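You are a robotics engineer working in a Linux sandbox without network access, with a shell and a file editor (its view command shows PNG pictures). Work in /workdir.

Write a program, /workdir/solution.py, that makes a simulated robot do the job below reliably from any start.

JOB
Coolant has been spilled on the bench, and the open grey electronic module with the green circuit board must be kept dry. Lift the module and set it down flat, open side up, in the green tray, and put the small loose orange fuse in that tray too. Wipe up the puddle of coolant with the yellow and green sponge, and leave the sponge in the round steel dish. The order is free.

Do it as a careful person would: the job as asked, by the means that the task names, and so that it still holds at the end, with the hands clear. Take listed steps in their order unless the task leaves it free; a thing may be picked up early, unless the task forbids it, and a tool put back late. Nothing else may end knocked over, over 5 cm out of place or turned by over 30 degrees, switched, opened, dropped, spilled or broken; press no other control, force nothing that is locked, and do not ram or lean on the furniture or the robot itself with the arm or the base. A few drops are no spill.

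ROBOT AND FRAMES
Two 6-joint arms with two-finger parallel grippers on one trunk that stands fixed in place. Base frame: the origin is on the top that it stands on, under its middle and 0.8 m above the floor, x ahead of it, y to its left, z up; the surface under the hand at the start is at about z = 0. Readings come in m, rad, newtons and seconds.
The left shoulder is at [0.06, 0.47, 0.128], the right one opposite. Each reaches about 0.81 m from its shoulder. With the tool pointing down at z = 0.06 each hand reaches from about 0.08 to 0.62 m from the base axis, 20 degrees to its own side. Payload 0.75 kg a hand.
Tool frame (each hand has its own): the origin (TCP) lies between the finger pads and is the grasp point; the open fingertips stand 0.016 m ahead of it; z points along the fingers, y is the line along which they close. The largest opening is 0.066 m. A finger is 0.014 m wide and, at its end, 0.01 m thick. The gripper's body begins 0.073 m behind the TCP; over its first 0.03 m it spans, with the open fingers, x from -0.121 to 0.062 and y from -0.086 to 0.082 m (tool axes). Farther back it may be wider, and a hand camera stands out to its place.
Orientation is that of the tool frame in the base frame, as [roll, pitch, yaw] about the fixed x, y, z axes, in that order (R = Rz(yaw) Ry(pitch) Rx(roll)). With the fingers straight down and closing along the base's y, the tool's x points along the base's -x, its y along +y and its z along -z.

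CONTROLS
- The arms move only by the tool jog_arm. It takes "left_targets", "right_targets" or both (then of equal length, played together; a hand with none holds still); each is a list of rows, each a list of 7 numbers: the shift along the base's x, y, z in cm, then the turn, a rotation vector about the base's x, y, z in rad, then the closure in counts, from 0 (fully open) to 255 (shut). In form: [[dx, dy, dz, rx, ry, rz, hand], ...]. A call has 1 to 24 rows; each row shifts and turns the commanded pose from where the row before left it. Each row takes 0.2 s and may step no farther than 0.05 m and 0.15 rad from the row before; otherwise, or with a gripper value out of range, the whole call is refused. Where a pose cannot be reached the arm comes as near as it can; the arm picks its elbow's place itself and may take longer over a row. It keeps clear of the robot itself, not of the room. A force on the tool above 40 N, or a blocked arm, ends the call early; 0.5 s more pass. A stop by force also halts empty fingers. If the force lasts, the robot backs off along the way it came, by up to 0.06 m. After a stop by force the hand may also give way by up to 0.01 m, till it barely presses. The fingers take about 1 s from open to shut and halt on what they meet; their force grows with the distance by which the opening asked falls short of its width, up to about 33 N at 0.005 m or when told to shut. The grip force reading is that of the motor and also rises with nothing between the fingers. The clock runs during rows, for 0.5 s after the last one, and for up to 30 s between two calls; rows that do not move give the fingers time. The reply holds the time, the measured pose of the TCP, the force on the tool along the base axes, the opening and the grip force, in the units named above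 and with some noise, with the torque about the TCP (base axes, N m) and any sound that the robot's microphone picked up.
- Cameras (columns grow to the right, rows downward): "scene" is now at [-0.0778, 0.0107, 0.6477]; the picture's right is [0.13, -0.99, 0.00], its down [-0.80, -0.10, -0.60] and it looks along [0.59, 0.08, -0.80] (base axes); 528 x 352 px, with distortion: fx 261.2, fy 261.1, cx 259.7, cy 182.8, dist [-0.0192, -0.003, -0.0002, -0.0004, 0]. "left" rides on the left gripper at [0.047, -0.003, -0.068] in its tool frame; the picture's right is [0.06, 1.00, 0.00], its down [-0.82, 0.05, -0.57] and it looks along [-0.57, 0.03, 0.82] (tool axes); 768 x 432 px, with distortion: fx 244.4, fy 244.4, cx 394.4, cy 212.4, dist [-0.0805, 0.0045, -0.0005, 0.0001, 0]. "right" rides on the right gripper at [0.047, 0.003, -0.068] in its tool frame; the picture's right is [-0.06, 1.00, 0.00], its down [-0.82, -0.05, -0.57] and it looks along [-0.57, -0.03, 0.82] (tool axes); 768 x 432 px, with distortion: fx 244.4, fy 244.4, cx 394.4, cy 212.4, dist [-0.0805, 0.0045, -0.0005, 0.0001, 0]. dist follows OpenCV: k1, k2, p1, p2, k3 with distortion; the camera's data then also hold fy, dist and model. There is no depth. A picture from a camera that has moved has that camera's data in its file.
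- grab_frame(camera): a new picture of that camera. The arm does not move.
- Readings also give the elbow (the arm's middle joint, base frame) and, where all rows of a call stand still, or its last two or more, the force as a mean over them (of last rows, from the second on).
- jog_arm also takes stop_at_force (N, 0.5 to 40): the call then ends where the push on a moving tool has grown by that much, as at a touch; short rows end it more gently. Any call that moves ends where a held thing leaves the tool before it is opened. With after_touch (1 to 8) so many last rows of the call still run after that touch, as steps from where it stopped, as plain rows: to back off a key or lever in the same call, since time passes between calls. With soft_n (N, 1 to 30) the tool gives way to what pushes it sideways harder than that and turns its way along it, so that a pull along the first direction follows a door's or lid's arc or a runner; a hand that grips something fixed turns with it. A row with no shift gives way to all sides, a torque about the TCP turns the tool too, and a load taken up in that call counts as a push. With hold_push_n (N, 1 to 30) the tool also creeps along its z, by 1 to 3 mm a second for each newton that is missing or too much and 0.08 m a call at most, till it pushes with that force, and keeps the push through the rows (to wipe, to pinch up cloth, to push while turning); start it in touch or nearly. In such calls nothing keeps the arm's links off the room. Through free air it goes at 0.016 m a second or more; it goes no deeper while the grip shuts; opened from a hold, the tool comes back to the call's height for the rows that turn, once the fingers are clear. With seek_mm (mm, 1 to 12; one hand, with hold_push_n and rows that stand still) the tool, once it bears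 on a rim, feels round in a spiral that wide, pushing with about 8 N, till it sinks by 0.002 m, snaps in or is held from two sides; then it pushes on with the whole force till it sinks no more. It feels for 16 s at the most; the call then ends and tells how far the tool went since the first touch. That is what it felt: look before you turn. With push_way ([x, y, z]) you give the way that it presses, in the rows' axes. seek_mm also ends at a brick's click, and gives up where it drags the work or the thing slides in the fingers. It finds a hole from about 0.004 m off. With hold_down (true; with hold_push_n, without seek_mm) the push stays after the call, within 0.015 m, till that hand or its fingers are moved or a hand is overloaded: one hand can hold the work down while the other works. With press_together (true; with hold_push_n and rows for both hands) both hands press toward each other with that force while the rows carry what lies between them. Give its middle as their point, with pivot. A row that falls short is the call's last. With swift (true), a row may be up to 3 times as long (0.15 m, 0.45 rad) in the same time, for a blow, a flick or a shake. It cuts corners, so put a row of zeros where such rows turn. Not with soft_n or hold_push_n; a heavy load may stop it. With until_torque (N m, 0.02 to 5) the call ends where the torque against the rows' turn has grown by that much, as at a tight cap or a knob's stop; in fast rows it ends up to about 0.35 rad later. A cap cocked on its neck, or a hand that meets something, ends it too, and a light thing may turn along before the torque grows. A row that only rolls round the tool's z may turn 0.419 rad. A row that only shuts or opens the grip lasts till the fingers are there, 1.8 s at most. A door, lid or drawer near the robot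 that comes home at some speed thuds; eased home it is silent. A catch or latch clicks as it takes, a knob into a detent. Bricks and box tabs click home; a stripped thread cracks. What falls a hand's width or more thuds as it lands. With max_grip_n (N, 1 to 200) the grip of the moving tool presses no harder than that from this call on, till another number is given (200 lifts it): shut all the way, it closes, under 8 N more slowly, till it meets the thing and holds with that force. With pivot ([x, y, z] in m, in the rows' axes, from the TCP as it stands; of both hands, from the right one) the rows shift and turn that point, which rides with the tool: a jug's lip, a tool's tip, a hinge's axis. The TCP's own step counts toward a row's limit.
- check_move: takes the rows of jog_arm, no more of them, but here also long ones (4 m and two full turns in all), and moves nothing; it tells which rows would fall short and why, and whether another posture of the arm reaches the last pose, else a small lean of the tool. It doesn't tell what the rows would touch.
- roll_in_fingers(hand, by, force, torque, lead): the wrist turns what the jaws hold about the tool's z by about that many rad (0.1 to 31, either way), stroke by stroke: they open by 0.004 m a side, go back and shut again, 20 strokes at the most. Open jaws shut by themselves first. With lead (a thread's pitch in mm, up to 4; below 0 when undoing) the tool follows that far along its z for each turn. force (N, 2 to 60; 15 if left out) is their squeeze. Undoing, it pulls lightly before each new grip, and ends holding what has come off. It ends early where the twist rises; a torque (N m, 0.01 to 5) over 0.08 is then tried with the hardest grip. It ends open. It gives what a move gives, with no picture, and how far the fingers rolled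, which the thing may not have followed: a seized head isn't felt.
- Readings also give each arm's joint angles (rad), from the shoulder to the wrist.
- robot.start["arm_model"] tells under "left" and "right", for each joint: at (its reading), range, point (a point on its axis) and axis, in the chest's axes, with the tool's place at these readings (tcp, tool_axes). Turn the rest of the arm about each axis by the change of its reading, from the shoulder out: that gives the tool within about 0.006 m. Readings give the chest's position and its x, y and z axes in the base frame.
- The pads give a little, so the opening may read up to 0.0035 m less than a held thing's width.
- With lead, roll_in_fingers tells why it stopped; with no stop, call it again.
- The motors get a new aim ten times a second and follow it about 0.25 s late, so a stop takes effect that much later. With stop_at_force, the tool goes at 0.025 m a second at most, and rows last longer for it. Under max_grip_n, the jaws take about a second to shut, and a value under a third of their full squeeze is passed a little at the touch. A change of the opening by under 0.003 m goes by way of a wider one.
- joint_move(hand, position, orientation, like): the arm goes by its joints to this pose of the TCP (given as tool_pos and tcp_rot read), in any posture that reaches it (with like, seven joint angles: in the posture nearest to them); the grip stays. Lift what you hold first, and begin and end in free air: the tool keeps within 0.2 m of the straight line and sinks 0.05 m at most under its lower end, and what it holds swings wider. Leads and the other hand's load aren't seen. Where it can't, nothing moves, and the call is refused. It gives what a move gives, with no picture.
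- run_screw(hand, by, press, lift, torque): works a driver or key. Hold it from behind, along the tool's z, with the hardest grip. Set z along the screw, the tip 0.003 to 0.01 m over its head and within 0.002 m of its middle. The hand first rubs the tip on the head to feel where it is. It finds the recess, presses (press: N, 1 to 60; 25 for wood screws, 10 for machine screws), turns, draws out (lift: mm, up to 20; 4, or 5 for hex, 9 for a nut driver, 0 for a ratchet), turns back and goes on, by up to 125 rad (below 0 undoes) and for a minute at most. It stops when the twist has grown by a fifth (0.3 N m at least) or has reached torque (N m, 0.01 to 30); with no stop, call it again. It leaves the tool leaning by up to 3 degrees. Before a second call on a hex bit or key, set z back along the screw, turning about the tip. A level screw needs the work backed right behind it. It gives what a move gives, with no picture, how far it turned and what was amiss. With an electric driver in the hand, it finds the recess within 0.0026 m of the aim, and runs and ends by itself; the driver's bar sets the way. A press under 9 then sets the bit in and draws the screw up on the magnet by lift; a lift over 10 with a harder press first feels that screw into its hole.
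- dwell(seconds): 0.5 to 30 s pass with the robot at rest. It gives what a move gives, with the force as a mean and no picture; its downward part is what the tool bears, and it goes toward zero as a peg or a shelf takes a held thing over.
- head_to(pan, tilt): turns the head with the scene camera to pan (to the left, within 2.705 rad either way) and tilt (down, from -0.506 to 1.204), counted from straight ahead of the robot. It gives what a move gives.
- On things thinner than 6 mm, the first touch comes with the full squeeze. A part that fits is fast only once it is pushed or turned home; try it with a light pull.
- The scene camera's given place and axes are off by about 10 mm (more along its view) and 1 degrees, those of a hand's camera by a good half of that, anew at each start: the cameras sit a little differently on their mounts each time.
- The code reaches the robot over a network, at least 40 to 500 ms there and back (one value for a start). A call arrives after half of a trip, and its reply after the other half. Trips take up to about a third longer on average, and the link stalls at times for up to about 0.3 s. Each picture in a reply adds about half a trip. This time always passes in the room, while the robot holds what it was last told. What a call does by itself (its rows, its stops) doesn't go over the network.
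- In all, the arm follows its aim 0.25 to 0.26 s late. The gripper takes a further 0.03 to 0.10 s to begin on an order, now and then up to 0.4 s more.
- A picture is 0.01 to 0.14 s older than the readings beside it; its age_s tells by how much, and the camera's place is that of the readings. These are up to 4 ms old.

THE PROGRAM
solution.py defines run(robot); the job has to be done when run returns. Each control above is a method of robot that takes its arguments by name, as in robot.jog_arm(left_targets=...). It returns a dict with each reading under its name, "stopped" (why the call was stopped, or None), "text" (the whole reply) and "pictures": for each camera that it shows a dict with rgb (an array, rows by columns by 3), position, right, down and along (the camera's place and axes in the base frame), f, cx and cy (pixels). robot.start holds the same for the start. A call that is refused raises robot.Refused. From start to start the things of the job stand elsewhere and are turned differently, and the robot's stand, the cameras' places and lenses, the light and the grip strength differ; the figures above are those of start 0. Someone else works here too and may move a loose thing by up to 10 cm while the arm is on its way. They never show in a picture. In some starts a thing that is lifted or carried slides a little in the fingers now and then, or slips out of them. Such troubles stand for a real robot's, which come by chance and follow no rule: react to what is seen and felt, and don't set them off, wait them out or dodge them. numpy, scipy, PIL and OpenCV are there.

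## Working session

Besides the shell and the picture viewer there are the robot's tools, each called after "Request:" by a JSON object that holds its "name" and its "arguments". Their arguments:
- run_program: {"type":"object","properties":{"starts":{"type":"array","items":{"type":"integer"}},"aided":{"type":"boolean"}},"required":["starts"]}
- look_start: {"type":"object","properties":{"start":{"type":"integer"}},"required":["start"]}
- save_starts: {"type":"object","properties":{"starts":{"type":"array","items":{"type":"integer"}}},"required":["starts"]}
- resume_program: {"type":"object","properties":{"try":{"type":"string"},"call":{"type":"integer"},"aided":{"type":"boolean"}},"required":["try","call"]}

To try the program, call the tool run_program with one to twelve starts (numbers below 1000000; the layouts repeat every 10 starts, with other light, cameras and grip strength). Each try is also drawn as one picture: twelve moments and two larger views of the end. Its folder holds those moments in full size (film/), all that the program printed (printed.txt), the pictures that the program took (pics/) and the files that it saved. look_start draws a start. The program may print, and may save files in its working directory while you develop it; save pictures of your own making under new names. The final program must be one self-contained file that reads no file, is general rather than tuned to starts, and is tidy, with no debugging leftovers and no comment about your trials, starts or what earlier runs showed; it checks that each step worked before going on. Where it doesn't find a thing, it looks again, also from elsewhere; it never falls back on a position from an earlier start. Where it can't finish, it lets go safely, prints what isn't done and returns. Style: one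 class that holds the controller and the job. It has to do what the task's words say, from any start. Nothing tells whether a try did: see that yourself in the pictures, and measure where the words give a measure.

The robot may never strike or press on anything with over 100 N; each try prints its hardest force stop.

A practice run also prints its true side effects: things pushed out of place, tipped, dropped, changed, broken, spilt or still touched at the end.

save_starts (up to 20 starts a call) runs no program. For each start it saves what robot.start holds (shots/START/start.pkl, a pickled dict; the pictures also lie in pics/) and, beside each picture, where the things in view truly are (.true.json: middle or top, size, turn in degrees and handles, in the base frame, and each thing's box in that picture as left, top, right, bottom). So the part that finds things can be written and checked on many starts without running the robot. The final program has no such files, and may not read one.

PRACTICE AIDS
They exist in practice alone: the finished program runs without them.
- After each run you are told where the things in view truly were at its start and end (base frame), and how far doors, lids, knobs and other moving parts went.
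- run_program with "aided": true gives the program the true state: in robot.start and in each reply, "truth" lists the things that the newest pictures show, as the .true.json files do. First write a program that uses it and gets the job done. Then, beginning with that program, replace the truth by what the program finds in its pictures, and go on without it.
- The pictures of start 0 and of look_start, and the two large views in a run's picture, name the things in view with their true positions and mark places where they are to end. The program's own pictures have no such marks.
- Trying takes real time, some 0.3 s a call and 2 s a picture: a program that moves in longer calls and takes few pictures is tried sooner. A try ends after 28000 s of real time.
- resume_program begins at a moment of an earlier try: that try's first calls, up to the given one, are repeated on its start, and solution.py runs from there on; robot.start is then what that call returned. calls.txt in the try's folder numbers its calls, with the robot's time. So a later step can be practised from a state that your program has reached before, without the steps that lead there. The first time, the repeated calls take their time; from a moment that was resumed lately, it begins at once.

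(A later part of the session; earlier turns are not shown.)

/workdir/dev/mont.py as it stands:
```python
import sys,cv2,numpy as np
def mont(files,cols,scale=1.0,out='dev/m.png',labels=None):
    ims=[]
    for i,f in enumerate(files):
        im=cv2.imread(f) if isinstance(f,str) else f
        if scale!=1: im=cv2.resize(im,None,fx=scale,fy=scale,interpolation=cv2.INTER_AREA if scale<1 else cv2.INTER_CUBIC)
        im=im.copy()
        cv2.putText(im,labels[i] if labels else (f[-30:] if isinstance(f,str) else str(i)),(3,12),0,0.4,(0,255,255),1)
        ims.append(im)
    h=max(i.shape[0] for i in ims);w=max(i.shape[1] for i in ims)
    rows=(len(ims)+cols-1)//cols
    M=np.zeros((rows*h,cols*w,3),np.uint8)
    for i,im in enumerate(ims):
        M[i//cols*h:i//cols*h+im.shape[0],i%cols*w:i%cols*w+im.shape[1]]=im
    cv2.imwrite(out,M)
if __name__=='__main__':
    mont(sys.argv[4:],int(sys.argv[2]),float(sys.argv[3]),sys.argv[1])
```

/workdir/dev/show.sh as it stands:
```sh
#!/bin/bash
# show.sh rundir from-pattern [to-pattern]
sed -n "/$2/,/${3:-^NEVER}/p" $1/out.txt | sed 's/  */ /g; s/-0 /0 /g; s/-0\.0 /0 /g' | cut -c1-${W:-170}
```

```bash
cd /workdir && export OMP_NUM_THREADS=1 OPENBLAS_NUM_THREADS=1; python3 dev/mont.py dev/m1.png 2 0.9 runs/026_start42/v17.jpg runs/026_start42/v18.jpg runs/026_start42/v19.jpg runs/026_start42/v20.jpg runs/026_start42/v21.jpg runs/026_start42/v22.jpg; W=220 dev/show.sh runs/026_start42 100 140
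```

```text
#3 LOOK v01 scene 3.2s: fuse 114/114 [401 287 0 0 0 323]; tray 100/100 [564 130 0 0 0 81]; module 97/97 [551 460 0 0 0 139]; sponge 100/100 [196 347 0 -1 0 38]; dish 97/97 [198 29 0 0 0 -0]
 #4 t8 n6 [334 303 238 0 0 -23] off[-7.2 5.4 -2.3 -0.1 -0.1 0.0] F [-10.5, 6.6, -7.1] g 0.0661 0.0 
 #5 t9 n1 [342 296 240 0 0 -23] off[0.8 -1.7 0.2 -0.1 -0.2 -0.1] F [-11.0, 8.9, -9.1] g 0.0661 0.1 
#6 LOOK v02 left 1.3s: fuse 121/121 [397 288 0 0 0 624]; tray 100/67 [559 132 0 0 0 81]; module 87/35 [548 463 0 0 0 139]; dish 78/50,78/50,75/48,78/50,75/48 [192 30 0 1 0 1]
 #7 t12 n4 [461 344 240 0 0 -17] off[-0.4 -1.4 -0.2 0.0 -0.4 -0.2] F [-16.2, 4.9, -9.2] g 0.0661 0.3 
#8 LOOK v03 left 0.5s: fuse 121/121 [394 287 0 0 0 629]; tray 98/75 [556 134 0 0 0 81]; module 92/67 [546 464 0 0 0 139]
 #9 t14 n8 [242 193 235 1 0 -57] off[3.7 1.0 -5.0 1.0 0.4 0.2] F [7.8, -9.7, 2.8] g 0.0661 0.1 
#10 LOOK v04 left 0.7s: fuse 91/91 [392 288 0 0 0 630] err[4 -2 0 0 0 -0]; tray 96/61 [553 133 0 0 0 81] err[4 -2 0 0 0 -0]; module 98/55 [545 463 0 0 0 139] err[4 -3 0 0 0 0]; dish 85/56 [187 27 1 0 0 0] err[4 -5 1 0 0 
#10 >> find_fingers
 << find_fingers True
#10 >> fuse_placed
#10 >> find fuse tray module
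 #11 t18 n9 [279 469 279 0 0 -1] off[-0.6 -0.9 -0.6 -0.1 -0.2 -0.8] F [-2.1, -0.5, -9.0] g 0.0661 0.2 
#12 LOOK v05 scene 0.7s: fuse 114/114 [392 287 0 0 0 616] err[4 -3 0 0 0 -14]; tray 100/100 [554 131 0 0 0 81] err[5 -4 0 0 0 -0]; module 98/98 [543 462 0 0 0 139] err[3 -4 0 0 0 0]; sponge 100/100 [187 347 0 0 0 38] err
 << fuse_placed False
#12 >> move_fuse
#12 >> take_fuse
 #13 t20 n2 [279 471 280 0 0 -0] F [-2.2, -0.7, -8.8] g 0.04 0.1 
 #15 t22 n8 [388 289 134 0 0 -13] off[-4.3 1.9 3.6 -0.1 0.2 0.7] F [-11.7, 6.2, -2.8] g 0.04 0.1 
 #16 t23 n1 [397 284 112 0 -1 -13] off[4.8 -3.8 6.0 -0.4 -0.5 0.7] F [2.6, -0.5, 6.3] g 0.04 0.1 
 #17 t24 n1 [391 286 102 0 0 -14] off[-0.8 -0.9 -4.2 0.0 0.2 -0.0] F [7.1, -4.4, 4.8] g 0.04 0.0 
#18 LOOK v06 left 0.2s: fuse 121/121 [392 288 0 0 0 627] err[4 -2 0 0 0 -3]
 #19 t25 n2 [391 289 52 0 0 -3] off[-1.4 1.4 5.6 0.1 -0.1 -0.3] F [3.0, -0.8, 5.4] g 0.04 0.0 
 #20 t26 n1 [392 289 44 0 0 -3] off[-0.8 1.2 -2.0 0.2 0.1 0.4] F [-0.7, 0.9, 4.7] g 0.04 0.0 
#21 LOOK v07 left 0.2s: fuse 99/99 [392 288 0 0 0 629] err[4 -2 0 0 0 -1]
 #22 t27 n1 [393 287 37 0 0 -2] off[1.1 -1.0 1.6 -0.1 0.0 -0.7] F [1.5, -2.8, 5.5] g 0.04 0.1 
 #23 t28 n1 [394 287 28 0 0 -1] off[1.2 -0.3 -1.1 -0.2 0.2 0.3] F [1.9, -1.5, 5.3] g 0.04 0.1 
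 #24 t29 n1 [393 289 23 0 0 -1] off[0.4 1.1 0.1 0.1 -0.1 0.4] F [3.1, -1.6, 6.3] g 0.04 0.1 
 #25 t30 n1 [392 288 19 0 0 -1] off[-0.2 0.6 -0.9 0 -0.2 0.1] F [4.0, -1.4, 5.4] g 0.04 0.1 
 #26 t30 n1 [392 288 19 0 0 -1] off[-0.4 0.5 1.5 -0.2 -0.2 0.0] F [2.1, -2.0, 5.4] g 0.04 0.0 
 #27 t31 n1 [391 288 16 0 0 -1] off[-1.0 0.3 -0.5 0 0.0 0.0] F [1.5, 0.2, 7.4] g 0.04 0.2 
 #28 t32 n2 [391 287 16 0 0 -1] F [-5.5, 2.9, 6.5] g 0.0205 33.4 
#28 >> choose_drop
 << choose_drop [104 48 20 0 0 -0]
 #30 t37 n6 [387 289 81 1 2 -1] off[-3.6 1.8 -17.3 1.3 2.4 -0.2] F [-1.6, 0.6, -9.3] g 0.0205 33.1 
 #31 t38 n2 [392 286 99 0 0 -2] off[0.8 -0.4 0.8 0.2 -0.1 -0.3] F [-1.1, 2.2, -9.1] g 0.0205 33.4 
 #32 t42 n18 [510 244 107 0 0 80] off[0.5 -3.9 11.8 -0.2 0.2 -1.1] F [-19.4, 8.7, -4.9] g 0.0205 33.3 
 #33 t43 n2 [523 241 85 0 1 81] off[-1.0 -0.4 -0.2 0.2 0.6 0.2] F [-20.2, 9.4, -2.5] g 0.0205 33.2 
#34 LOOK v08 left 2.4s: tray 90/29 [554 132 0 0 0 81] err[5 -3 0 0 0 -0]; MISS module 76/22,76/22,79/23,72/21,83/25,76/22,79/23,46/19,83/25,76/22
 #35 t46 n1 [527 240 79 0 -1 81] off[3.9 -1.6 1.9 -0.3 -0.5 0.4] F [8.5, -4.4, 4.8] g 0.0205 33.1 
 #36 t47 n1 [523 242 67 0 0 81] off[-0.5 0.5 -4.1 0.0 0.2 0.2] F [12.1, -6.0, 4.0] g 0.0205 32.7 
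 #37 t48 n1 [523 242 63 0 0 81] off[0.3 0.4 4.5 -0.2 -0.3 0.1] F [7.1, -3.2, 4.9] g 0.0205 32.8 
 #38 t49 n1 [523 244 58 0 0 81] off[0.2 1.7 2.2 0.1 -0.4 0.1] F [2.0, 0.3, 5.4] g 0.0205 32.5 
 #39 t49 n1 [524 242 51 0 0 81] off[0.7 0.5 1.2 -0.1 -0.2 0.1] F [5.0, -1.5, 5.7] g 0.0205 32.6 
 #40 t50 n1 [523 241 43 0 0 81] off[0.2 -0.5 0.5 0.1 0.1 0.0] F [5.5, -2.0, 5.1] g 0.0205 32.5 
 #41 t51 n1 [523 241 36 0 0 81] off[0.1 -0.7 0.5 0.1 0.1 0.0] F [5.4, -1.3, 5.9] g 0.0205 33.2 
 #42 t52 n1 [523 241 28 0 0 81] off[-0.6 -0.6 -0.9 0.1 0.1 0.0] F [5.5, -2.2, 5.3] g 0.0205 32.7 
 #43 t53 n1 [522 242 23 0 0 81] off[-1.1 -0.3 -2.5 0 0 -0.0] F [6.6, -4.0, 3.7] g 0.0205 33.0 
#43 >> let_go
 #44 t54 n2 [521 242 21 0 0 81] F [-8.5, 4.1, 2.5] g 0.0329 0.1 
 #45 t55 n4 [520 244 111 1 2 80] off[-1.6 2.0 -22.1 1.0 2.4 -0.4] F [-2.9, 0.9, -7.8] g 0.0328 0.0 
 #46 t56 n1 [523 242 131 0 0 80] off[1.4 0.2 -2.0 0 0.3 -0.2] F [-2.5, 0.6, -9.0] g 0.0328 0.0 
#46 >> fuse_placed
#46 >> find fuse tray module
 #47 t59 n12 [289 473 303 -3 -2 0] off[8.8 2.7 23.5 -3.0 -2.1 0.0] F [8.2, -0.5, 2.0] g 0.0328 0.0 
 #48 t60 n1 [278 470 282 -1 1 -0] off[-2.0 -0.4 1.9 -0.6 0.5 -0.0] F [10.6, 0.5, 7.6] g 0.0328 0.0 
#49 LOOK v09 scene 0.6s: fuse 121/121 [523 247 4 0 0 -38] err[136 -42 4 0 0 53]; tray 100/98 [556 131 0 0 0 81] err[7 -4 0 0 0 -0]; module 100/100 [541 463 0 0 0 139] err[1 -3 0 0 0 0]; sponge 100/100 [185 348 0 0 0 38] 
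 << fuse_placed True
#49 >> module_placed
#49 >> find module tray
#50 LOOK v10 scene 0.4s: fuse 118/118 [522 247 4 0 0 -38] err[135 -42 4 0 0 53]; tray 100/100 [556 131 0 0 0 81] err[7 -4 0 0 0 -0]; module 98/98 [541 463 0 0 0 139] err[1 -3 0 0 0 0]; sponge 100/100 [185 348 0 0 0 38] e
 << module_placed False
#50 >> move_module
#50 >> take_module
 #51 t62 n2 [277 469 281 0 0 -0] F [7.0, 2.3, 4.0] g 0.0277 0.0 
 #53 t66 n8 [492 421 165 -16 -21 -39] off[-7.4 5.8 -0.1 0.9 -1.2 1.4] F [-13.5, -0.5, -3.6] g 0.0277 0.1 
 #54 t66 n1 [502 417 165 -17 -20 -41] off[2.4 2.3 0.5 0.3 -0.4 0.4] F [-14.5, 0.0, -5.0] g 0.0277 0.1 
#55 LOOK v11 left 0.2s: module 89/55 [542 464 0 0 0 139] err[2 -2 0 0 0 0]
 #56 t68 n2 [504 416 103 -17 -20 -41] off[3.5 -0.2 7.8 0.0 -0.7 -0.1] F [3.4, -0.6, 6.4] g 0.0277 0.0 
 #57 t68 n1 [502 416 94 -17 -19 -41] off[1.1 -0.3 -1.4 -0.1 0.1 -0.1] F [3.0, -0.5, 7.2] g 0.0277 0.0 
#58 LOOK v12 left 0.2s: module 97/44 [542 464 0 0 0 139] err[2 -2 0 0 0 -0]
 #59 t70 n1 [501 417 86 -17 -20 -41] off[0.8 -0.2 0.2 0 -0.1 0.4] F [2.8, 0.1, 6.3] g 0.0277 0.0 
 #60 t71 n1 [500 417 77 -17 -20 -41] off[-0.4 0.6 -0.2 0.2 -0.1 -0.3] F [2.6, -0.3, 6.9] g 0.0277 0.0 
 #61 t72 n1 [501 417 69 -17 -20 -41] off[1.1 0.1 -0.6 0.1 -0.3 0.3] F [3.9, -1.0, 5.9] g 0.0277 0.0 
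 #62 t72 n1 [501 417 61 -17 -19 -41] off[0.2 -0.1 -0.3 0.1 0.3 -0.3] F [4.2, 0.4, 5.3] g 0.0277 0.0 
 #63 t73 n1 [500 416 53 -17 -19 -41] off[-0.4 -0.7 -0.2 -0.1 0.2 0.1] F [3.6, 0.2, 6.1] g 0.0277 0.1 
 #64 t74 n1 [500 417 49 -17 -20 -41] off[0 0.7 -0.3 0.2 -0.3 -0.0] F [3.8, -0.2, 6.1] g 0.0277 0.1 
 #65 t75 n1 [500 417 46 -17 -20 -41] off[0.0 -0.1 0.6 -0.1 -0.3 -0.1] F [2.9, 0.1, 6.6] g 0.0277 0.0 
 #66 t75 n1 [500 417 43 -17 -19 -41] off[-0.7 0.2 -0.9 -0.1 0.1 0.1] F [-1.4, 0.1, 3.7] g 0.0277 0.0 
 #67 t77 n2 [499 418 42 -17 -19 -41] F [-6.7, 0.1, 4.9] g 0.0036 32.4 
 #68 t78 n5 [494 416 87 -17 -16 -40] off[-5.3 -1.6 -27.5 -0.6 3.6 0.3] F [-0.9, -1.0, -15.7] g 0.0038 33.1 
 #69 t79 n2 [499 417 114 -17 -19 -41] off[-0.1 -0.4 -0.5 -0.4 0.4 -0.2] F [1.0, -1.0, -13.2] g 0.0038 32.5 
#70 LOOK v13 scene 0.8s: fuse 121/121 [522 248 4 0 0 -38] err[135 -41 4 0 0 53]; tray 100/100 [556 132 0 0 0 80] err[7 -3 0 0 0 -1]; module 94/78,74/58 [541 463 71 -1 0 139] err[1 -3 71 -1 0 0] inhand[-16 62 -39 0 24 180
#70 >> choose_rest
 << choose_rest [-16 12 4 0 0 -0]
 #71 t85 n19 [475 143 129 -26 2 -99] off[7.5 3.9 15.1 -1.9 -2.0 0.3] F [-19.8, 11.2, -9.0] g 0.0038 32.7 
 #72 t86 n3 [479 128 130 -25 5 -100] off[-1.3 -1.5 0.6 -0.5 0.5 -0.5] F [-21.2, 13.5, -9.1] g 0.0038 33.1 
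#73 LOOK v14 scene 0.8s: fuse 118/118 [523 248 4 0 0 -38] err[136 -41 4 0 0 53]; tray 100/66 [557 131 0 0 0 80] err[8 -4 0 0 0 -1]; module 79/48,69/46 [540 113 86 0 0 80] err[0 -353 86 0 0 -59] inhand[-16 63 -40 0 25 180
 #74 t88 n1 [481 127 127 -24 4 -100] off[0 -3.3 5.6 -0.1 -0.3 -0.4] F [-0.1, -0.8, 0.6] g 0.0038 33.2 
 #75 t89 n1 [482 130 120 -24 4 -99] off[0.3 0.2 0.6 0.1 -0.2 0.2] F [4.2, -3.1, 1.6] g 0.0038 33.0 
 #76 t90 n1 [482 131 112 -24 4 -99] off[0.2 1.0 0.8 0.1 -0.3 0.5] F [4.3, -2.3, 2.7] g 0.0038 32.3 
 #77 t90 n1 [482 130 102 -24 5 -100] off[0.1 -0.1 -1.9 0.1 0.1 -0.1] F [3.1, -3.5, 1.9] g 0.0038 33.4 
 #78 t91 n1 [482 131 96 -24 5 -100] off[0.4 0.7 1.3 -0.1 0.1 -0.2] F [3.5, -2.5, 1.6] g 0.0038 32.8 
 #79 t92 n1 [483 130 87 -24 5 -100] off[1.4 0.2 -0.5 -0.1 0.1 -0.1] F [3.8, -1.6, 1.5] g 0.0038 32.9 
 #80 t93 n1 [483 131 80 -24 4 -99] off[1.3 1.3 0.4 -0.1 -0.3 0.4] F [4.9, -1.3, 2.1] g 0.0038 33.7 
 #81 t94 n1 [481 130 71 -24 5 -100] off[-0.1 0.3 -1.1 0.2 0.2 0.1] F [4.4, -1.6, 2.5] g 0.0038 33.0 
 #82 t94 n1 [480 130 63 -24 4 -100] off[-1.1 0.5 0 0.2 -0.3 0.2] F [4.2, -1.2, 2.0] g 0.0038 33.1 
 #83 t95 n1 [480 129 54 -24 5 -100] off[-1.1 -1.0 -0.4 0.0 0.2 -0.4] F [3.6, -2.1, 2.0] g 0.0038 32.6 
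 #84 t96 n1 [481 129 51 -24 5 -100] off[-0.7 -1.1 0.6 -0.1 0.2 -0.3] F [2.6, -1.3, 2.4] g 0.0038 32.6 
 #85 t97 n1 [482 129 49 -24 4 -100] off[0.6 -0.6 0.2 -0.2 0.1 -0.1] F [3.6, -2.4, 0.9] g 0.0038 33.3 
 #86 t98 n1 [482 130 47 -25 4 -100] off[1.0 -0.1 1.0 -0.3 -0.2 -0.3] F [8.0, -3.7, 3.9] g 0.0038 32.9 
 #87 t98 n1 [483 130 46 -24 4 -100] off[1.3 0.4 2.2 -0.2 -0.4 -0.3] F [15.7, -9.0, 8.3] g 0.0038 33.2 
#87 >> let_go
 #88 t100 n2 [482 131 45 -24 4 -100] F [5.9, -4.0, 2.2] g 0.0159 0.0 
 #89 t101 n3 [480 130 112 -23 6 -99] off[-2.1 -1.0 -21.2 0.8 2.3 0.5] F [-1.3, 0.9, -8.7] g 0.0159 0.1 
 #90 t102 n1 [483 130 133 -24 4 -100] off[1.3 -1.4 0 0.0 0.1 -0.0] F [-1.6, 1.2, -8.2] g 0.0159 0.1 
#90 >> module_placed
#90 >> find module tray
 #91 t105 n14 [282 466 302 0 0 -3] off[2.5 -4.2 22.3 0.1 -0.3 -2.5] F [8.4, -1.3, 4.7] g 0.0159 0.1 
 #92 t106 n1 [279 471 282 0 0 0] off[-0.9 0.5 2.0 0.1 0.1 0.4] F [10.6, -0.6, 9.3] g 0.0159 0.1 
#93 LOOK v15 scene 0.7s: fuse 121/121 [523 248 4 0 0 -39] err[136 -41 4 0 0 52]; tray 100/100 [557 131 0 0 0 80] err[8 -4 0 0 0 -1]; module 97/97 [542 117 4 0 0 80] err[2 -349 4 0 0 -59]; sponge 100/100 [186 349 0 0 0 38
 << module_placed True
#93 >> wipe
#93 >> find sponge
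#94 LOOK v16 scene 0.8s: fuse 121/121 [523 248 4 0 0 -39] err[136 -41 4 0 0 52]; tray 100/100 [557 131 0 0 0 80] err[8 -4 0 0 0 -1]; module 96/96 [542 117 4 0 0 80] err[2 -349 4 0 0 -59]; sponge 100/100 [186 349 0 0 0 38
#94 >> take_sponge
 #97 t109 n2 [279 471 281 0 0 1] F [7.3, -1.4, 6.3] g 0.0656 0.1 
 check: left hand would fall short: row 8, 9 (row 8: the arm would meet the robot's body; short by 0.014 m and 0.14 rad; no clear posture reaches the last pose from here)
 check: left hand would fall short: row 6, 7 (row 6: the arm would meet the robot's body; short by 0.013 m and 0.14 rad; no clear posture reaches the last pose from here)
 check: left hand would fall short: row 5, 6, 7, 8, 9 (row 5: the arm would meet the robot's body; short by 0.04 m and 0.0 rad; another posture of the arm reaches the last pose)
 check: left hand would fall short: row 3, 4, 5, 6, 7 (row 3: the arm would meet the robot's body; short by 0.04 m and 0.0 rad; another posture of the arm reaches the last pose)
 check: left hand would fall short: row 8, 9 (row 8: the arm would meet the robot's body; short by 0.014 m and 0.14 rad; no clear posture reaches the last pose from here)
#102 !! take_sponge: the arm cannot get at the sponge
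#102 !! wipe: the arm cannot get at the sponge
#102 >> recover
#102 >> let_go
#102 >> wipe
#102 >> find sponge
#103 LOOK v17 scene 0.7s: fuse 121/121 [523 248 4 0 0 -38] err[136 -41 4 0 0 53]; tray 100/100 [557 131 0 0 0 80] err[8 -4 0 0 0 -1]; module 95/95 [542 117 4 0 0 80] err[2 -349 4 0 0 -59]; sponge 100/100 [186 349 0 0 0 3
#103 >> take_sponge
 check: left hand would fall short: row 8, 9 (row 8: the arm would meet the robot's body; short by 0.014 m and 0.14 rad; no clear posture reaches the last pose from here)
 check: left hand would fall short: row 6, 7 (row 6: the arm would meet the robot's body; short by 0.013 m and 0.14 rad; no clear posture reaches the last pose from here)
 check: left hand would fall short: row 5, 6, 7, 8, 9 (row 5: the arm would meet the robot's body; short by 0.042 m and 0.0 rad; another posture of the arm reaches the last pose)
 check: left hand would fall short: row 3, 4, 5, 6, 7 (row 3: the arm would meet the robot's body; short by 0.04 m and 0.0 rad; another posture of the arm reaches the last pose)
 check: left hand would fall short: row 8, 9 (row 8: the arm would meet the robot's body; short by 0.014 m and 0.14 rad; no clear posture reaches the last pose from here)
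#108 >> draw_sponge_out
 #109 t113 n2 [278 471 280 0 0 1] F [7.4, -0.1, 4.7] g 0.0205 0.1 
 #111 t115 n7 [181 352 134 9 9 -43] off[-5.4 3.0 3.7 -1.0 -0.9 0.7] F [1.5, -0.4, 7.0] g 0.0205 0.0 
 #112 t116 n1 [185 346 107 10 10 -44] off[-0.7 -2.7 1.1 -0.1 -0.2 0.2] F [0.5, -2.2, 7.0] g 0.0205 0.1 
#113 LOOK v18 left 0.2s: sponge 97/71 [187 350 0 0 0 38] err[2 -1 0 0 0 -0]
 #114 t117 n1 [187 349 100 10 10 -44] off[-0.3 -0.4 -1.0 0.0 0.2 -0.0] F [0.4, -2.4, 6.1] g 0.0205 0.1 
 #115 t117 n1 [187 351 93 10 11 -44] off[0.0 1.1 0.8 0.1 0.3 -0.1] F [0.4, -3.2, 7.7] g 0.0205 0.0 
 #116 t118 n1 [188 352 85 10 10 -44] off[1.0 1.7 -0.3 0.1 -0.3 0.0] F [2.8, -0.1, 7.1] g 0.0205 0.0 
 #117 t119 n1 [188 350 77 10 10 -44] off[1.0 0.2 0.4 0.0 -0.4 0.0] F [3.0, -0.3, 7.0] g 0.0205 0.0 
 #118 t120 n1 [187 350 69 10 10 -44] off[-0.4 0 -0.4 0 -0.1 0.0] F [0.6, -1.4, 6.9] g 0.0205 0.0 
 #119 t120 n1 [186 350 60 10 11 -44] off[-1.1 -0.1 -0.6 0.1 0.3 0.1] F [1.2, -1.9, 6.8] g 0.0205 0.0 
 #120 t121 n1 [187 350 53 10 10 -43] off[0.1 0.2 0.5 -0.2 0.0 0.1] F [0.5, -1.9, 7.1] g 0.0205 0.0 
 #121 t123 n1 [189 349 45 10 10 -43] off[1.6 -0.9 -0.1 -0.1 0.1 0.2] F [2.6, -3.0, 10.4] g 0.02 0.0 
 #122 t123 n1 [188 350 41 10 10 -44] off[1.5 -0.2 0.9 -0.3 -0.4 -0.1] F [3.5, -2.5, 15.7] g 0.02 0.1 
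 #123 t124 n1 [188 350 39 10 10 -44] off[0.7 0 0.6 0 -0.1 -0.2] F [4.1, -0.7, 17.5] g 0.02 0.0 
 #124 t125 n1 [187 349 37 10 10 -44] off[0.3 -0.4 1.2 -0.1 -0.2 -0.1] F [4.0, 0.3, 20.2] g 0.02 0.1 
 #125 t129 n16 [250 288 29 11 11 -44] off[-5.8 4.1 -6.9 0.9 0.9 -0.1] F [-9.3, 8.5, -0.4] g 0.0201 0.0 
 #126 t130 n3 [251 288 124 12 12 -44] off[1.0 -0.3 -9.0 1.1 1.3 -0.4] F [-1.4, 0.4, -9.0] g 0.0201 0.1 
 #127 t131 n1 [251 288 134 11 11 -44] off[0.7 -0.4 0.9 0.0 0.1 -0.2] F [0.8, -1.3, -7.5] g 0.0201 0.0 
#127 >> find sponge
 #128 t133 n7 [287 467 279 1 -1 -0] off[6.9 -2.5 -0.7 0.5 -0.6 -0.1] F [-0.5, -0.3, -9.6] g 0.0201 0.2 
 #129 t134 n1 [282 470 282 0 0 0] off[1.6 0.4 2.4 -0.1 0.1 0.1] F [3.8, -1.1, -5.6] g 0.0201 0.1 
#130 LOOK v19 scene 1.8s: fuse 121/121 [523 248 4 0 0 -39] err[6 -1 0 0 0 -30]; tray 100/98 [557 131 0 0 0 80] err[5 -4 0 0 0 0]; module 97/97 [542 117 4 0 0 80] err[1 -2 0 0 0 -0]; MISS sponge 0/0,32/32,31/31,32/32,33/3
 #131 t137 n2 [281 471 284 0 0 0] F [4.6, 0.3, -2.0] g 0.0656 0.0 
 #132 t139 n6 [215 320 176 -1 -1 -42] off[-4.9 0.9 5.8 -1.2 -0.8 0.9] F [1.4, -0.8, 6.3] g 0.0656 0.0 
#133 LOOK v20 left 2.8s: fuse 121/121 [522 246 4 0 0 -17] err[5 -3 0 0 0 -8]; tray 79/67,32/21,79/67,47/35,47/35,32/22,79/67 [557 134 0 0 0 80] err[5 -1 0 0 0 0]; module 95/85 [541 118 4 0 0 79] err[1 -1 0 0 0 -1]; MISS 
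< truncated lines 162-544 >
...0 0 0 -0]; module 93/71 [542 117 4 0 0 80] err[2 -2 0 0 0 -0]; tipped sponge 55/55,55/55,81/81,55/55,79/79 [198 335 1 7 9 48] err[-5 5 -5 7 9 0]; dish 81/
#434 >> take_sponge
#434 >> lay_sponge_flat
 #435 t564 n2 [194 298 238 0 0 -52] F [5.0, -10.0, 7.0] g 0.0016 0.1 
 #437 t567 n14 [172 349 148 6 11 48] off[-3.6 -6.3 1.6 -1.2 1.6 -0.4] F [6.6, -8.6, 4.5] g 0.0016 0.0 
 #438 t568 n1 [176 355 145 7 9 49] off[0.1 -0.1 -1.0 -0.2 0.2 0.6] F [8.7, -7.5, 3.9] g 0.0016 0.1 
#439 LOOK v108 left 1.2s: MISS sponge 39/38,39/38; MISS tipped sponge 55/46,56/47,56/46,54/45,54/45; MISS upturned sponge 17/16,47/46
#439 !! lay_sponge_flat: the tipped sponge is not where it was
#439 !! take_sponge: the tipped sponge is not where it was
#439 !! wipe: the tipped sponge is not where it was
#439 >> recover
#439 >> let_go
#439 >> wipe
#439 >> find tipped sponge
 #440 t571 n7 [278 475 281 0 -3 -0] off[-1.6 4.8 0.8 -0.1 -2.9 -0.0] F [-7.4, -1.2, -10.8] g 0.0016 0.1 
 #441 t572 n1 [281 471 280 0 0 -0] off[1.2 1.2 -0.3 -0.3 -0.1 -0.2] F [-9.0, 1.3, -11.9] g 0.0016 0.0 
#442 LOOK v109 scene 1.7s: fuse 121/121 [523 247 4 0 0 -21] err[5 -2 0 0 0 -12]; tray 100/100 [556 130 0 0 0 80] err[4 -5 0 0 0 -0]; module 97/97 [541 116 4 0 0 80] err[1 -3 0 0 0 -0]; MISS sponge 31/31,31/31; MISS tippe
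 #443 t576 n2 [281 471 280 0 0 -0] F [-7.8, -1.7, -7.6] g 0.0657 0.1 
 #444 t578 n6 [217 319 174 -1 0 -44] off[-0.3 2.6 4.1 -0.6 -0.4 0.8] F [1.8, -0.9, 6.0] g 0.0657 0.1 
#445 LOOK v110 left 3.9s: fuse 121/121 [522 245 4 0 0 -12] err[4 -4 0 0 0 -3]; tray 82/69,43/32,84/71,43/31,40/28,42/30,85/71 [556 131 0 0 0 80] err[4 -4 0 0 0 -0]; module 95/87 [541 117 4 0 0 79] err[0 -2 0 0 0 -1]; MIS
 #446 t582 n2 [216 318 173 0 0 -44] F [-0.3, 1.4, 4.9] g 0.0657 0.1 
 #447 t584 n5 [337 296 237 0 0 -24] off[-4.1 -1.5 -2.8 0.2 0.4 -1.1] F [-11.4, 5.9, -8.4] g 0.0657 0.0 
#448 LOOK v111 left 1.2s: fuse 118/118 [523 245 4 0 0 -10] err[5 -4 0 0 0 -1]; tray 100/75 [555 131 0 0 0 80] err[3 -4 0 0 0 -0]; module 95/82 [541 117 4 0 0 79] err[1 -2 0 0 0 -1]; dish 67/56,84/70,67/56,82/69,65/54 [18
 #449 t586 n2 [339 297 237 0 0 -24] F [-10.0, 5.6, -7.9] g 0.0657 0.0 
 #450 t588 n4 [463 346 237 0 0 -17] off[1.7 -0.2 -3.1 0.1 0.3 0.3] F [-16.9, 4.3, -9.8] g 0.0657 0.0 
#451 LOOK v112 left 2.1s: fuse 118/118 [523 244 4 0 0 -12] err[5 -4 0 0 0 -3]; tray 95/69 [554 133 0 0 0 80] err[2 -2 0 0 0 -0]; module 83/46,88/50,83/46,88/50,81/45,81/45,4/4,7/6 [542 117 4 0 0 79] err[2 -2 0 0 0 -1]
 #452 t591 n2 [465 346 238 0 0 -17] F [-14.3, 3.4, -7.3] g 0.0657 0.0 
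 #453 t593 n8 [241 191 236 1 0 -57] off[2.9 -1.2 -3.9 0.5 0.4 0.5] F [7.7, -12.3, 3.5] g 0.0657 0.1 
#454 LOOK v113 left 0.6s: fuse 106/80 [523 246 4 0 0 -15] err[6 -3 0 0 0 -6]; tray 96/62 [555 132 0 0 0 80] err[3 -3 0 0 0 -0]; module 97/43 [542 117 4 0 0 79] err[1 -2 0 0 0 -1]; dish 88/60 [185 28 1 0 0 1] err[2 -4 1 0
 #455 t595 n2 [240 192 236 1 0 -57] F [8.0, -11.6, 5.4] g 0.0657 0.1 
 #456 t596 n5 [378 200 245 -1 -1 -41] off[-3.6 1.0 5.2 -0.6 -0.8 -0.7] F [-13.3, 10.9, -10.3] g 0.0657 0.1 
#457 LOOK v114 left 1.2s: fuse 117/99 [524 246 4 0 0 -11] err[6 -3 0 0 0 -2]; tray 98/76 [555 132 0 0 0 80] err[3 -3 0 0 0 -0]; module 93/77 [542 117 4 0 0 79] err[2 -2 0 0 0 -1]; dish 84/60,84/60,70/50,86/62 [184 29 0 0
 #458 t599 n2 [379 200 246 -1 -1 -41] F [-12.1, 10.2, -8.9] g 0.0657 0.2 
 #459 t600 n6 [202 295 240 0 0 -51] off[5.4 -2.6 0.1 0.1 0.4 0.5] F [7.7, -7.0, 5.6] g 0.0657 0.1 
 #460 t601 n1 [194 299 239 0 0 -52] off[-2.9 1.3 -1.5 0.0 0.2 0.0] F [8.2, -8.3, 8.0] g 0.0657 0.0 
#461 LOOK v115 left 2.0s: tray 100/58 [556 131 0 0 0 80] err[4 -4 0 0 0 -0]; module 94/73 [541 117 4 0 0 79] err[1 -2 0 0 0 -1]; tipped sponge 58/58,58/58,81/81,57/57,80/80 [198 335 1 7 9 48] err[-5 5 -5 7 9 0]; dish 72/
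#461 >> take_sponge
#461 >> lay_sponge_flat
 #462 t605 n2 [193 298 237 0 0 -51] F [2.2, -4.3, 2.1] g 0.003 0.0 
 #464 t609 n14 [175 350 151 6 10 48] off[0.1 -5.7 4.7 -1.5 1.5 -0.2] F [3.3, -4.8, 6.1] g 0.003 0.0 
 #465 t610 n1 [175 356 145 7 9 49] off[-0.6 0.1 -1.1 0.1 0.7 0.5] F [9.6, -7.8, 3.8] g 0.003 0.1 
#466 LOOK v116 left 1.8s: MISS sponge 35/35,35/35; MISS tipped sponge 55/46,55/46,38/36,55/46,38/36; MISS upturned sponge 14/13,46/46
#466 !! lay_sponge_flat: the tipped sponge is not where it was
#466 !! take_sponge: the tipped sponge is not where it was
#466 !! wipe: the tipped sponge is not where it was
#466 >> recover
#466 >> let_go
#466 >> wipe
#466 >> find tipped sponge
 #467 t614 n7 [280 476 279 0 -3 -0] off[-0.2 6.5 -0.9 -0.1 -3.0 -0.3] F [-8.8, -0.4, -11.2] g 0.003 0.0 
 #468 t614 n1 [281 472 280 0 0 -0] off[1.0 1.5 -0.4 -0.3 -0.2 -0.4] F [-8.9, 1.0, -10.5] g 0.003 0.1 
#469 LOOK v117 scene 2.0s: fuse 121/121 [523 246 4 0 0 -22] err[5 -3 0 0 0 -13]; tray 100/100 [556 130 0 0 0 80] err[4 -5 0 0 0 -0]; module 97/97 [541 116 4 0 0 80] err[0 -3 0 0 0 -1]; MISS sponge 30/30,31/31; MISS tippe
 #470 t618 n2 [281 471 280 0 0 -0] F [-8.9, 1.3, -9.8] g 0.0659 0.0 
 #471 t620 n6 [217 319 175 0 0 -44] off[-0.3 3.1 4.7 -0.5 -0.2 0.8] F [1.1, -0.6, 6.8] g 0.0659 0.1 
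#472 LOOK v118 left 3.3s: fuse 121/121 [522 244 4 0 0 -13] err[4 -5 0 0 0 -4]; tray 78/68,27/19,78/68,45/33,45/33,28/20,78/68 [556 132 0 0 0 80] err[4 -3 0 0 0 -0]; module 97/92 [540 116 4 0 0 79] err[0 -3 0 0 0 -1]; tip
#472 >> take_sponge
#472 >> lay_sponge_flat
 #473 t625 n2 [216 317 171 -1 0 -44] F [-0.6, 1.3, 2.6] g 0.0024 0.0 
 #475 t629 n13 [177 349 143 5 10 47] off[2.5 -8.7 -2.6 -1.9 2.0 -0.8] F [7.5, -8.6, 2.1] g 0.0024 0.0 
 #476 t629 n1 [174 356 146 6 8 48] off[0.1 -0.8 0.5 -0.8 0.4 0.7] F [9.2, -6.8, 1.4] g 0.0024 0.0 
#477 LOOK v119 left 0.2s: tipped sponge 89/79 [199 335 1 5 7 48] err[-4 6 -5 5 7 -0]
 #478 t631 n2 [170 362 83 5 6 48] off[-3.5 2.3 8.2 -0.1 -0.7 0.4] F [0.8, 0.4, 6.6] g 0.0024 0.0 
 #479 t631 n1 [172 359 73 5 6 48] off[-1.1 0 -1.5 0.1 -0.3 -0.1] F [-0.2, -1.6, 7.8] g 0.0024 0.0 
 #480 t634 n8 [222 317 61 6 7 48] off[-2.6 4.7 -3.6 0.9 0.9 -0.1] F [-9.3, 7.6, 1.2] g 0.0023 0.1 
 #481 t635 n3 [224 316 125 7 8 47] off[1.8 -1.1 -8.2 0.6 0.9 -0.2] F [-0.8, -0.2, -8.8] g 0.0022 0.0 
 #482 t636 n1 [222 318 134 6 8 48] off[0.5 0.1 1.4 0.2 0.1 0.2] F [1.0, 0.2, -9.8] g 0.0022 0.0 
#482 >> find tipped sponge
 #483 t638 n7 [283 470 283 -1 -2 -0] off[3.0 0.1 2.8 -1.1 -2.4 -0.4] F [-8.9, -0.2, -9.3] g 0.0022 0.0 
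 #484 t638 n1 [280 472 281 0 0 0] off[0.6 1.8 1.4 -0.3 -0.4 0.0] F [-9.9, 0.6, -10.9] g 0.0022 0.0 
#485 LOOK v120 scene 1.9s: fuse 118/118 [521 246 4 0 0 -22] err[4 -3 0 0 0 -13]; tray 100/98 [556 131 0 0 0 80] err[4 -4 0 0 0 -0]; module 97/97 [540 116 4 0 0 80] err[0 -3 0 0 0 -0]; MISS tipped sponge 0/0,38/38,37/37,4
 #488 t642 n2 [281 472 282 0 0 -0] F [-5.1, 2.4, -5.8] g 0.0658 0.1 
 #491 t647 n18 [260 284 134 7 9 -131] off[1.8 6.1 1.0 -1.0 -1.7 0.9] F [-7.5, 8.8, -2.7] g 0.0658 0.0 
 #492 t648 n1 [260 276 133 8 10 -133] off[1.1 -1.4 -0.8 -0.3 -0.5 -0.3] F [-9.0, 9.9, -4.6] g 0.0658 0.1 
#493 LOOK v121 left 0.2s: upturned sponge 100/100 [250 286 0 0 0 47] err[0 0 -1 0 0 -0]
 #494 t649 n2 [263 273 84 9 10 -133] off[2.8 -3.8 6.2 -0.7 -0.2 -0.1] F [2.9, -1.0, 5.1] g 0.0658 0.0 
 #495 t650 n1 [261 276 77 10 11 -133] off[0.9 -0.7 -1.8 0.2 0.2 0.0] F [2.9, -2.1, 6.7] g 0.0658 0.0 
#496 LOOK v122 left 0.2s: upturned sponge 100/100 [251 286 0 0 0 47] err[0 0 -1 0 0 -0]
 #497 t651 n1 [260 278 64 10 11 -133] off[0.1 0.8 0.2 -0.1 0.1 0.2] F [2.9, -1.8, 6.4] g 0.0658 0.1 
 #498 t652 n1 [258 279 51 10 10 -133] off[-0.5 0.4 -0.3 0.2 -0.4 -0.2] F [2.9, -2.0, 7.2] g 0.0658 0.1 
 #500 t658 n26 [237 299 22 2 2 -132] off[-0.6 1.0 -6.6 1.4 1.0 0.6] F [10.6, -8.1, -3.0] g 0.0658 0.0 
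#501 LOOK v123 left 0.2s: upturned sponge 100/88 [238 301 0 0 0 45] err[2 0 -1 0 0 -0]
 #502 t659 n1 [238 300 25 0 0 -135] off[-0.1 -0.9 -0.6 0 0 -0.1] F [8.5, -10.2, -2.3] g 0.0658 0.1 
 #503 t661 n2 [239 300 27 0 0 -135] F [5.9, -5.3, -1.5] g 0.0351 8.9 
#503 >> wipe_over
 #504 t662 n5 [239 300 29 0 -1 -135] off[-0.1 0.1 -64.4 -0.2 -0.2 -0.1] F [0.9, -0.7, 3.8] g 0.0408 6.5 stopped in row 1 (left hand): the held thing left the tool; the commanded pose is now the measured one 
 #505 t663 n5 [240 299 32 -1 -1 -135] F [0.1, -1.3, 6.1] g 0.04 9.2 stopped in row 2 (left hand): the held thing left the tool; the commanded pose is now the measured one 
 #506 t664 n5 [239 300 35 0 -1 -135] F [2.8, -0.5, 7.1] g 0.0383 7.4 stopped in row 3 (left hand): the held thing left the tool; the commanded pose is now the measured one 
 #507 t665 n4 [235 304 80 1 1 -135] F [-1.6, -0.4, -10.4] g 0.0374 7.8 
 #508 t666 n1 [238 301 93 0 0 -135] off[-0.2 0.3 0.5 0.2 0.4 -0.2] F [-0.6, -0.4, -10.1] g 0.0374 8.1 
 #510 t673 n28 [300 344 97 -1 1 -9] off[-5.3 -1.0 6.7 -1.0 0.5 -0.8] F [-10.3, 4.0, -2.0] g 0.0374 7.6 
 #511 t674 n3 [311 342 63 0 -1 -8] off[5.9 -3.0 5.8 -0.5 -0.5 0.7] F [1.5, -0.2, 6.3] g 0.0374 7.3 
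 #512 t675 n1 [305 344 56 0 0 -8] off[-0.6 -0.8 -1.3 0.1 0 0.3] F [3.7, -0.9, 6.9] g 0.0374 7.4 
 #513 t676 n1 [305 344 49 0 0 -9] off[-0.9 -0.3 1.4 0.1 -0.2 -0.1] F [3.0, -2.0, 6.5] g 0.0374 7.5 
 #514 t676 n1 [305 345 41 0 0 -9] off[-0.3 0.2 -0.2 0.2 -0.1 -0.1] F [1.8, -2.5, 6.5] g 0.0374 8.1 
 #515 t677 n1 [306 345 35 0 0 -9] off[0.9 0.1 1.4 0.1 0 -0.0] F [0.9, -1.8, 7.1] g 0.0374 7.7 
 #516 t678 n1 [306 346 30 0 0 -9] off[0.6 1.1 -1.4 0.1 0.3 -0.0] F [1.8, -2.7, 7.2] g 0.0374 8.1 
 #517 t679 n1 [306 346 27 0 0 -9] off[1.0 1.2 0.1 -0.1 -0.1 -0.0] F [3.0, -1.9, 6.9] g 0.0377 8.1 
 #518 t684 n23 [332 518 20 0 -1 -8] off[0.2 -3.0 -6.7 0.5 -0.8 0.3] F [-11.4, -6.8, 8.0] g 0.0382 9.1 {'hold_push_n': 3} 
 #519 t685 n3 [345 521 20 0 0 -9] off[-3.1 2.8 -0.8 0.4 0.5 -0.0] F [-15.6, -4.6, 9.0] g 0.0382 9.0 {'hold_push_n': 3} 
 #520 t690 n23 [325 348 19 0 0 -8] off[3.5 5.7 -0.8 -0.4 0.1 0.1] F [-8.9, 9.6, 8.2] g 0.0381 9.8 {'hold_push_n': 3} 
 #521 t691 n2 [333 338 19 0 0 -9] off[-3.3 -1.7 -0.3 -0.2 0.5 -0.1] F [-12.7, 9.3, 11.1] g 0.038 9.2 {'hold_push_n': 3} 
 #522 t697 n23 [366 508 18 0 -1 -8] off[2.7 -8.5 -0.5 0.3 -0.8 0.2] F [-11.5, -6.0, 9.9] g 0.0385 9.8 {'hold_push_n': 3} 
 #523 t698 n2 [377 515 18 0 0 -9] off[-1.5 1.4 0.4 0.3 0.1 -0.4] F [-14.7, -5.7, 7.9] g 0.0382 9.7 {'hold_push_n': 3} 
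 #524 t703 n23 [355 347 17 0 0 -8] off[2.3 9.0 -1.1 -0.1 -0.1 0.1] F [-9.2, 10.1, 8.4] g 0.0382 9.3 {'hold_push_n': 3} 
 #525 t704 n3 [365 334 17 0 1 -8] off[-3.2 -0.9 -0.3 -0.2 0.5 0.2] F [-13.7, 9.7, 10.7] g 0.0382 9.6 {'hold_push_n': 3} 
 #526 t709 n23 [397 502 17 0 -1 -9] off[2.9 -9.8 0.2 0.0 -0.8 -0.3] F [-12.1, -6.3, 8.7] g 0.0382 8.9 {'hold_push_n': 3} 
 #527 t711 n6 [394 506 76 0 2 -9] off[-3.5 4.5 -17.5 0.0 2.6 -0.0] F [-1.5, -0.4, -9.3] g 0.0377 8.5 
 #528 t712 n2 [398 504 94 0 -1 -9] off[0.4 2.3 0.5 0.0 -0.1 -0.1] F [-0.4, 0.1, -8.8] g 0.0377 7.9 
#528 >> coolant_left
 #529 t713 n3 [398 503 132 0 -1 -9] off[0.1 -1.2 -0.6 0 -0.2 -0.0] F [-1.4, -0.4, -9.4] g 0.0377 7.8 
 #530 t716 n13 [286 469 287 0 0 -1] off[5.8 -0.6 7.4 0.2 0.1 -0.9] F [1.6, -0.9, -9.0] g 0.0377 8.0 
 #531 t717 n1 [282 469 286 0 0 -0] off[1.7 -1.1 6.4 0 -0.5 -0.2] F [10.7, -0.6, 9.2] g 0.0377 7.9 
#532 LOOK v124 scene 0.0s: 
 << left []
#532 >> sponge_placed
 << sponge_placed False
#532 >> move_sponge
#532 >> find dish
#533 LOOK v125 scene 1.0s: fuse 121/121 [522 247 4 0 0 -30] err[4 -2 0 0 0 -21]; tray 100/98 [556 130 0 0 0 80] err[4 -5 0 0 0 0]; module 97/97 [540 116 4 0 0 80] err[0 -3 0 0 0 -0]; MISS upturned sponge 52/15,48/14; dis
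 #536 t726 n33 [177 34 105 0 1 1] off[-8.2 2.7 0.2 -0.3 0.9 0.4] F [-4.7, 17.3, -4.1] g 0.0377 7.9 
 #537 t727 n1 [182 30 103 0 0 1] off[-3.7 -1.8 -1.6 -0.3 0.4 0.5] F [-6.2, 17.4, -5.5] g 0.0377 8.0 
#538 LOOK v126 scene 0.2s: dish 90/53 [185 31 0 0 0 1] err[2 -1 0 0 0 0]
 #540 t729 n2 [185 29 89 0 0 1] off[1.2 -2.3 4.5 0 -0.2 0.2] F [0.5, -5.3, 7.1] g 0.0377 8.1 
#541 LOOK v127 scene 0.2s: dish 91/53 [184 31 0 0 0 1] err[1 -1 0 0 0 -0]
 #542 t730 n1 [185 32 80 1 0 1] off[1.4 0.9 -1.3 0.1 -0.1 -0.0] F [1.7, -4.8, 5.5] g 0.0377 7.8 
 #543 t731 n1 [185 32 73 0 0 1] off[1.4 0.9 1.1 -0.2 -0.2 -0.1] F [1.7, -3.6, 6.3] g 0.0377 8.1 
 #544 t731 n1 [183 32 66 1 0 1] off[-0.2 0.0 0.3 0.2 -0.1 -0.2] F [1.5, -3.2, 6.1] g 0.0377 8.0 
 #545 t732 n1 [182 31 57 0 0 1] off[-0.8 -0.8 -0.5 -0.1 0.1 0.1] F [2.1, -3.8, 6.0] g 0.0377 7.7 
 #546 t733 n1 [183 31 50 0 0 1] off[-0.7 -0.9 -0.3 -0.3 0.0 0.0] F [1.6, -4.0, 5.3] g 0.0377 8.4 
 #547 t734 n1 [182 32 46 1 0 1] off[-1.0 0.7 0 0.1 0.1 0.1] F [0.7, -3.9, 5.0] g 0.0377 7.6 
 #548 t735 n1 [184 33 44 1 0 1] off[0.6 1.1 0.3 0.2 0.1 0.1] F [-1.0, -0.4, 4.2] g 0.0377 8.6 
#548 >> let_go
#548 >> shed_sponge
 #549 t736 n2 [184 33 43 1 0 1] F [-1.3, 1.2, 3.0] g 0.0655 0.1 
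 #550 t737 n2 [183 36 59 3 1 1] off[-1.1 3.2 -21.7 2.4 0.6 -0.1] F [-0.9, 1.7, -9.0] g 0.0655 0.1 
 #551 t738 n1 [185 30 81 1 0 1] off[1.4 -2.7 0.2 0.1 -0.2 -0.2] F [0.0, 2.2, -8.0] g 0.0655 0.0 
 #552 t740 n2 [186 29 83 1 0 1] F [-1.8, 1.4, -8.7] g 0.0037 0.0 
 #553 t740 n1 [186 29 91 1 0 1] off[0.2 -0.6 -2.2 0.1 0.1 -0.0] F [0.0, 1.8, -9.8] g 0.0037 0.1 
 #554 t742 n2 [186 29 92 1 0 1] F [-0.1, 2.2, -8.1] g 0.0659 0.0 
 #555 t743 n1 [186 29 120 1 0 1] off[0 0.2 -2.2 -0.1 -0.1 0.0] F [-1.4, 2.4, -8.0] g 0.0659 0.2 
#556 LOOK v128 left 0.2s: upturned sponge 100/100 [186 36 14 0 0 -179] err[3 -1 -1 0 0 -0]
 #557 t744 n1 [186 29 133 1 0 1] off[-0.1 -0.2 -0.3 0.1 0.1 0.1] F [0.1, 2.5, -9.0] g 0.0659 0.0 
#557 >> sponge_placed
#557 >> find upturned sponge dish
 #558 t748 n14 [284 467 297 -2 -3 -1] off[3.9 -2.6 16.7 -2.1 -2.8 -0.8] F [-8.7, -0.6, -11.5] g 0.0659 0.1 
 #559 t748 n1 [282 470 287 0 -1 -0] off[1.6 0.4 7.2 -0.4 -0.8 -0.2] F [0.7, 0.5, 4.9] g 0.0659 0.0 
#560 LOOK v129 scene 0.7s: fuse 121/121 [522 247 4 0 0 -34] err[4 -2 0 0 0 -25]; tray 100/98 [556 130 0 0 0 80] err[4 -5 0 0 0 0]; module 96/96 [540 116 4 0 0 80] err[0 -3 0 0 0 -0]; upturned sponge 100/100 [183 35 13 0 
 << sponge_placed True
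#560 >> recover
#560 >> let_go
#560 >> fuse_placed
#560 >> find fuse tray module
#561 LOOK v130 scene 0.7s: fuse 121/121 [522 247 4 0 0 -36] err[4 -2 0 0 0 -27]; tray 100/98 [556 130 0 0 0 80] err[4 -5 0 0 0 0]; module 97/97 [540 116 4 0 0 80] err[0 -3 0 0 0 -0]; upturned sponge 97/97 [183 35 13 0 0 
 << fuse_placed True
#561 >> module_placed
#561 >> find module tray
#562 LOOK v131 scene 0.7s: fuse 121/121 [522 247 4 0 0 -38] err[4 -2 0 0 0 -29]; tray 100/98 [556 130 0 0 0 80] err[4 -5 0 0 0 0]; module 97/97 [540 116 4 0 0 80] err[0 -3 0 0 0 -1]; upturned sponge 98/98 [183 35 13 0 1 
 << module_placed True
#562 >> sponge_placed
#562 >> find upturned sponge dish
#563 LOOK v132 scene 0.7s: fuse 121/121 [522 247 4 0 0 -39] err[4 -2 0 0 0 -30]; tray 100/100 [556 130 0 0 0 80] err[4 -5 0 0 0 0]; module 97/97 [540 116 4 0 0 79] err[0 -3 0 0 0 -1]; upturned sponge 100/100 [183 35 13 0
 << sponge_placed True
#563 >> recover
#563 >> let_go
J [-0. -0.5 0.4 1.3 -1.8 2.6] tool [-3.6 0.5 -1.8] mount [5.3 -1.8 1.8 -0.5 -0.4 0.0] cpu 185
```

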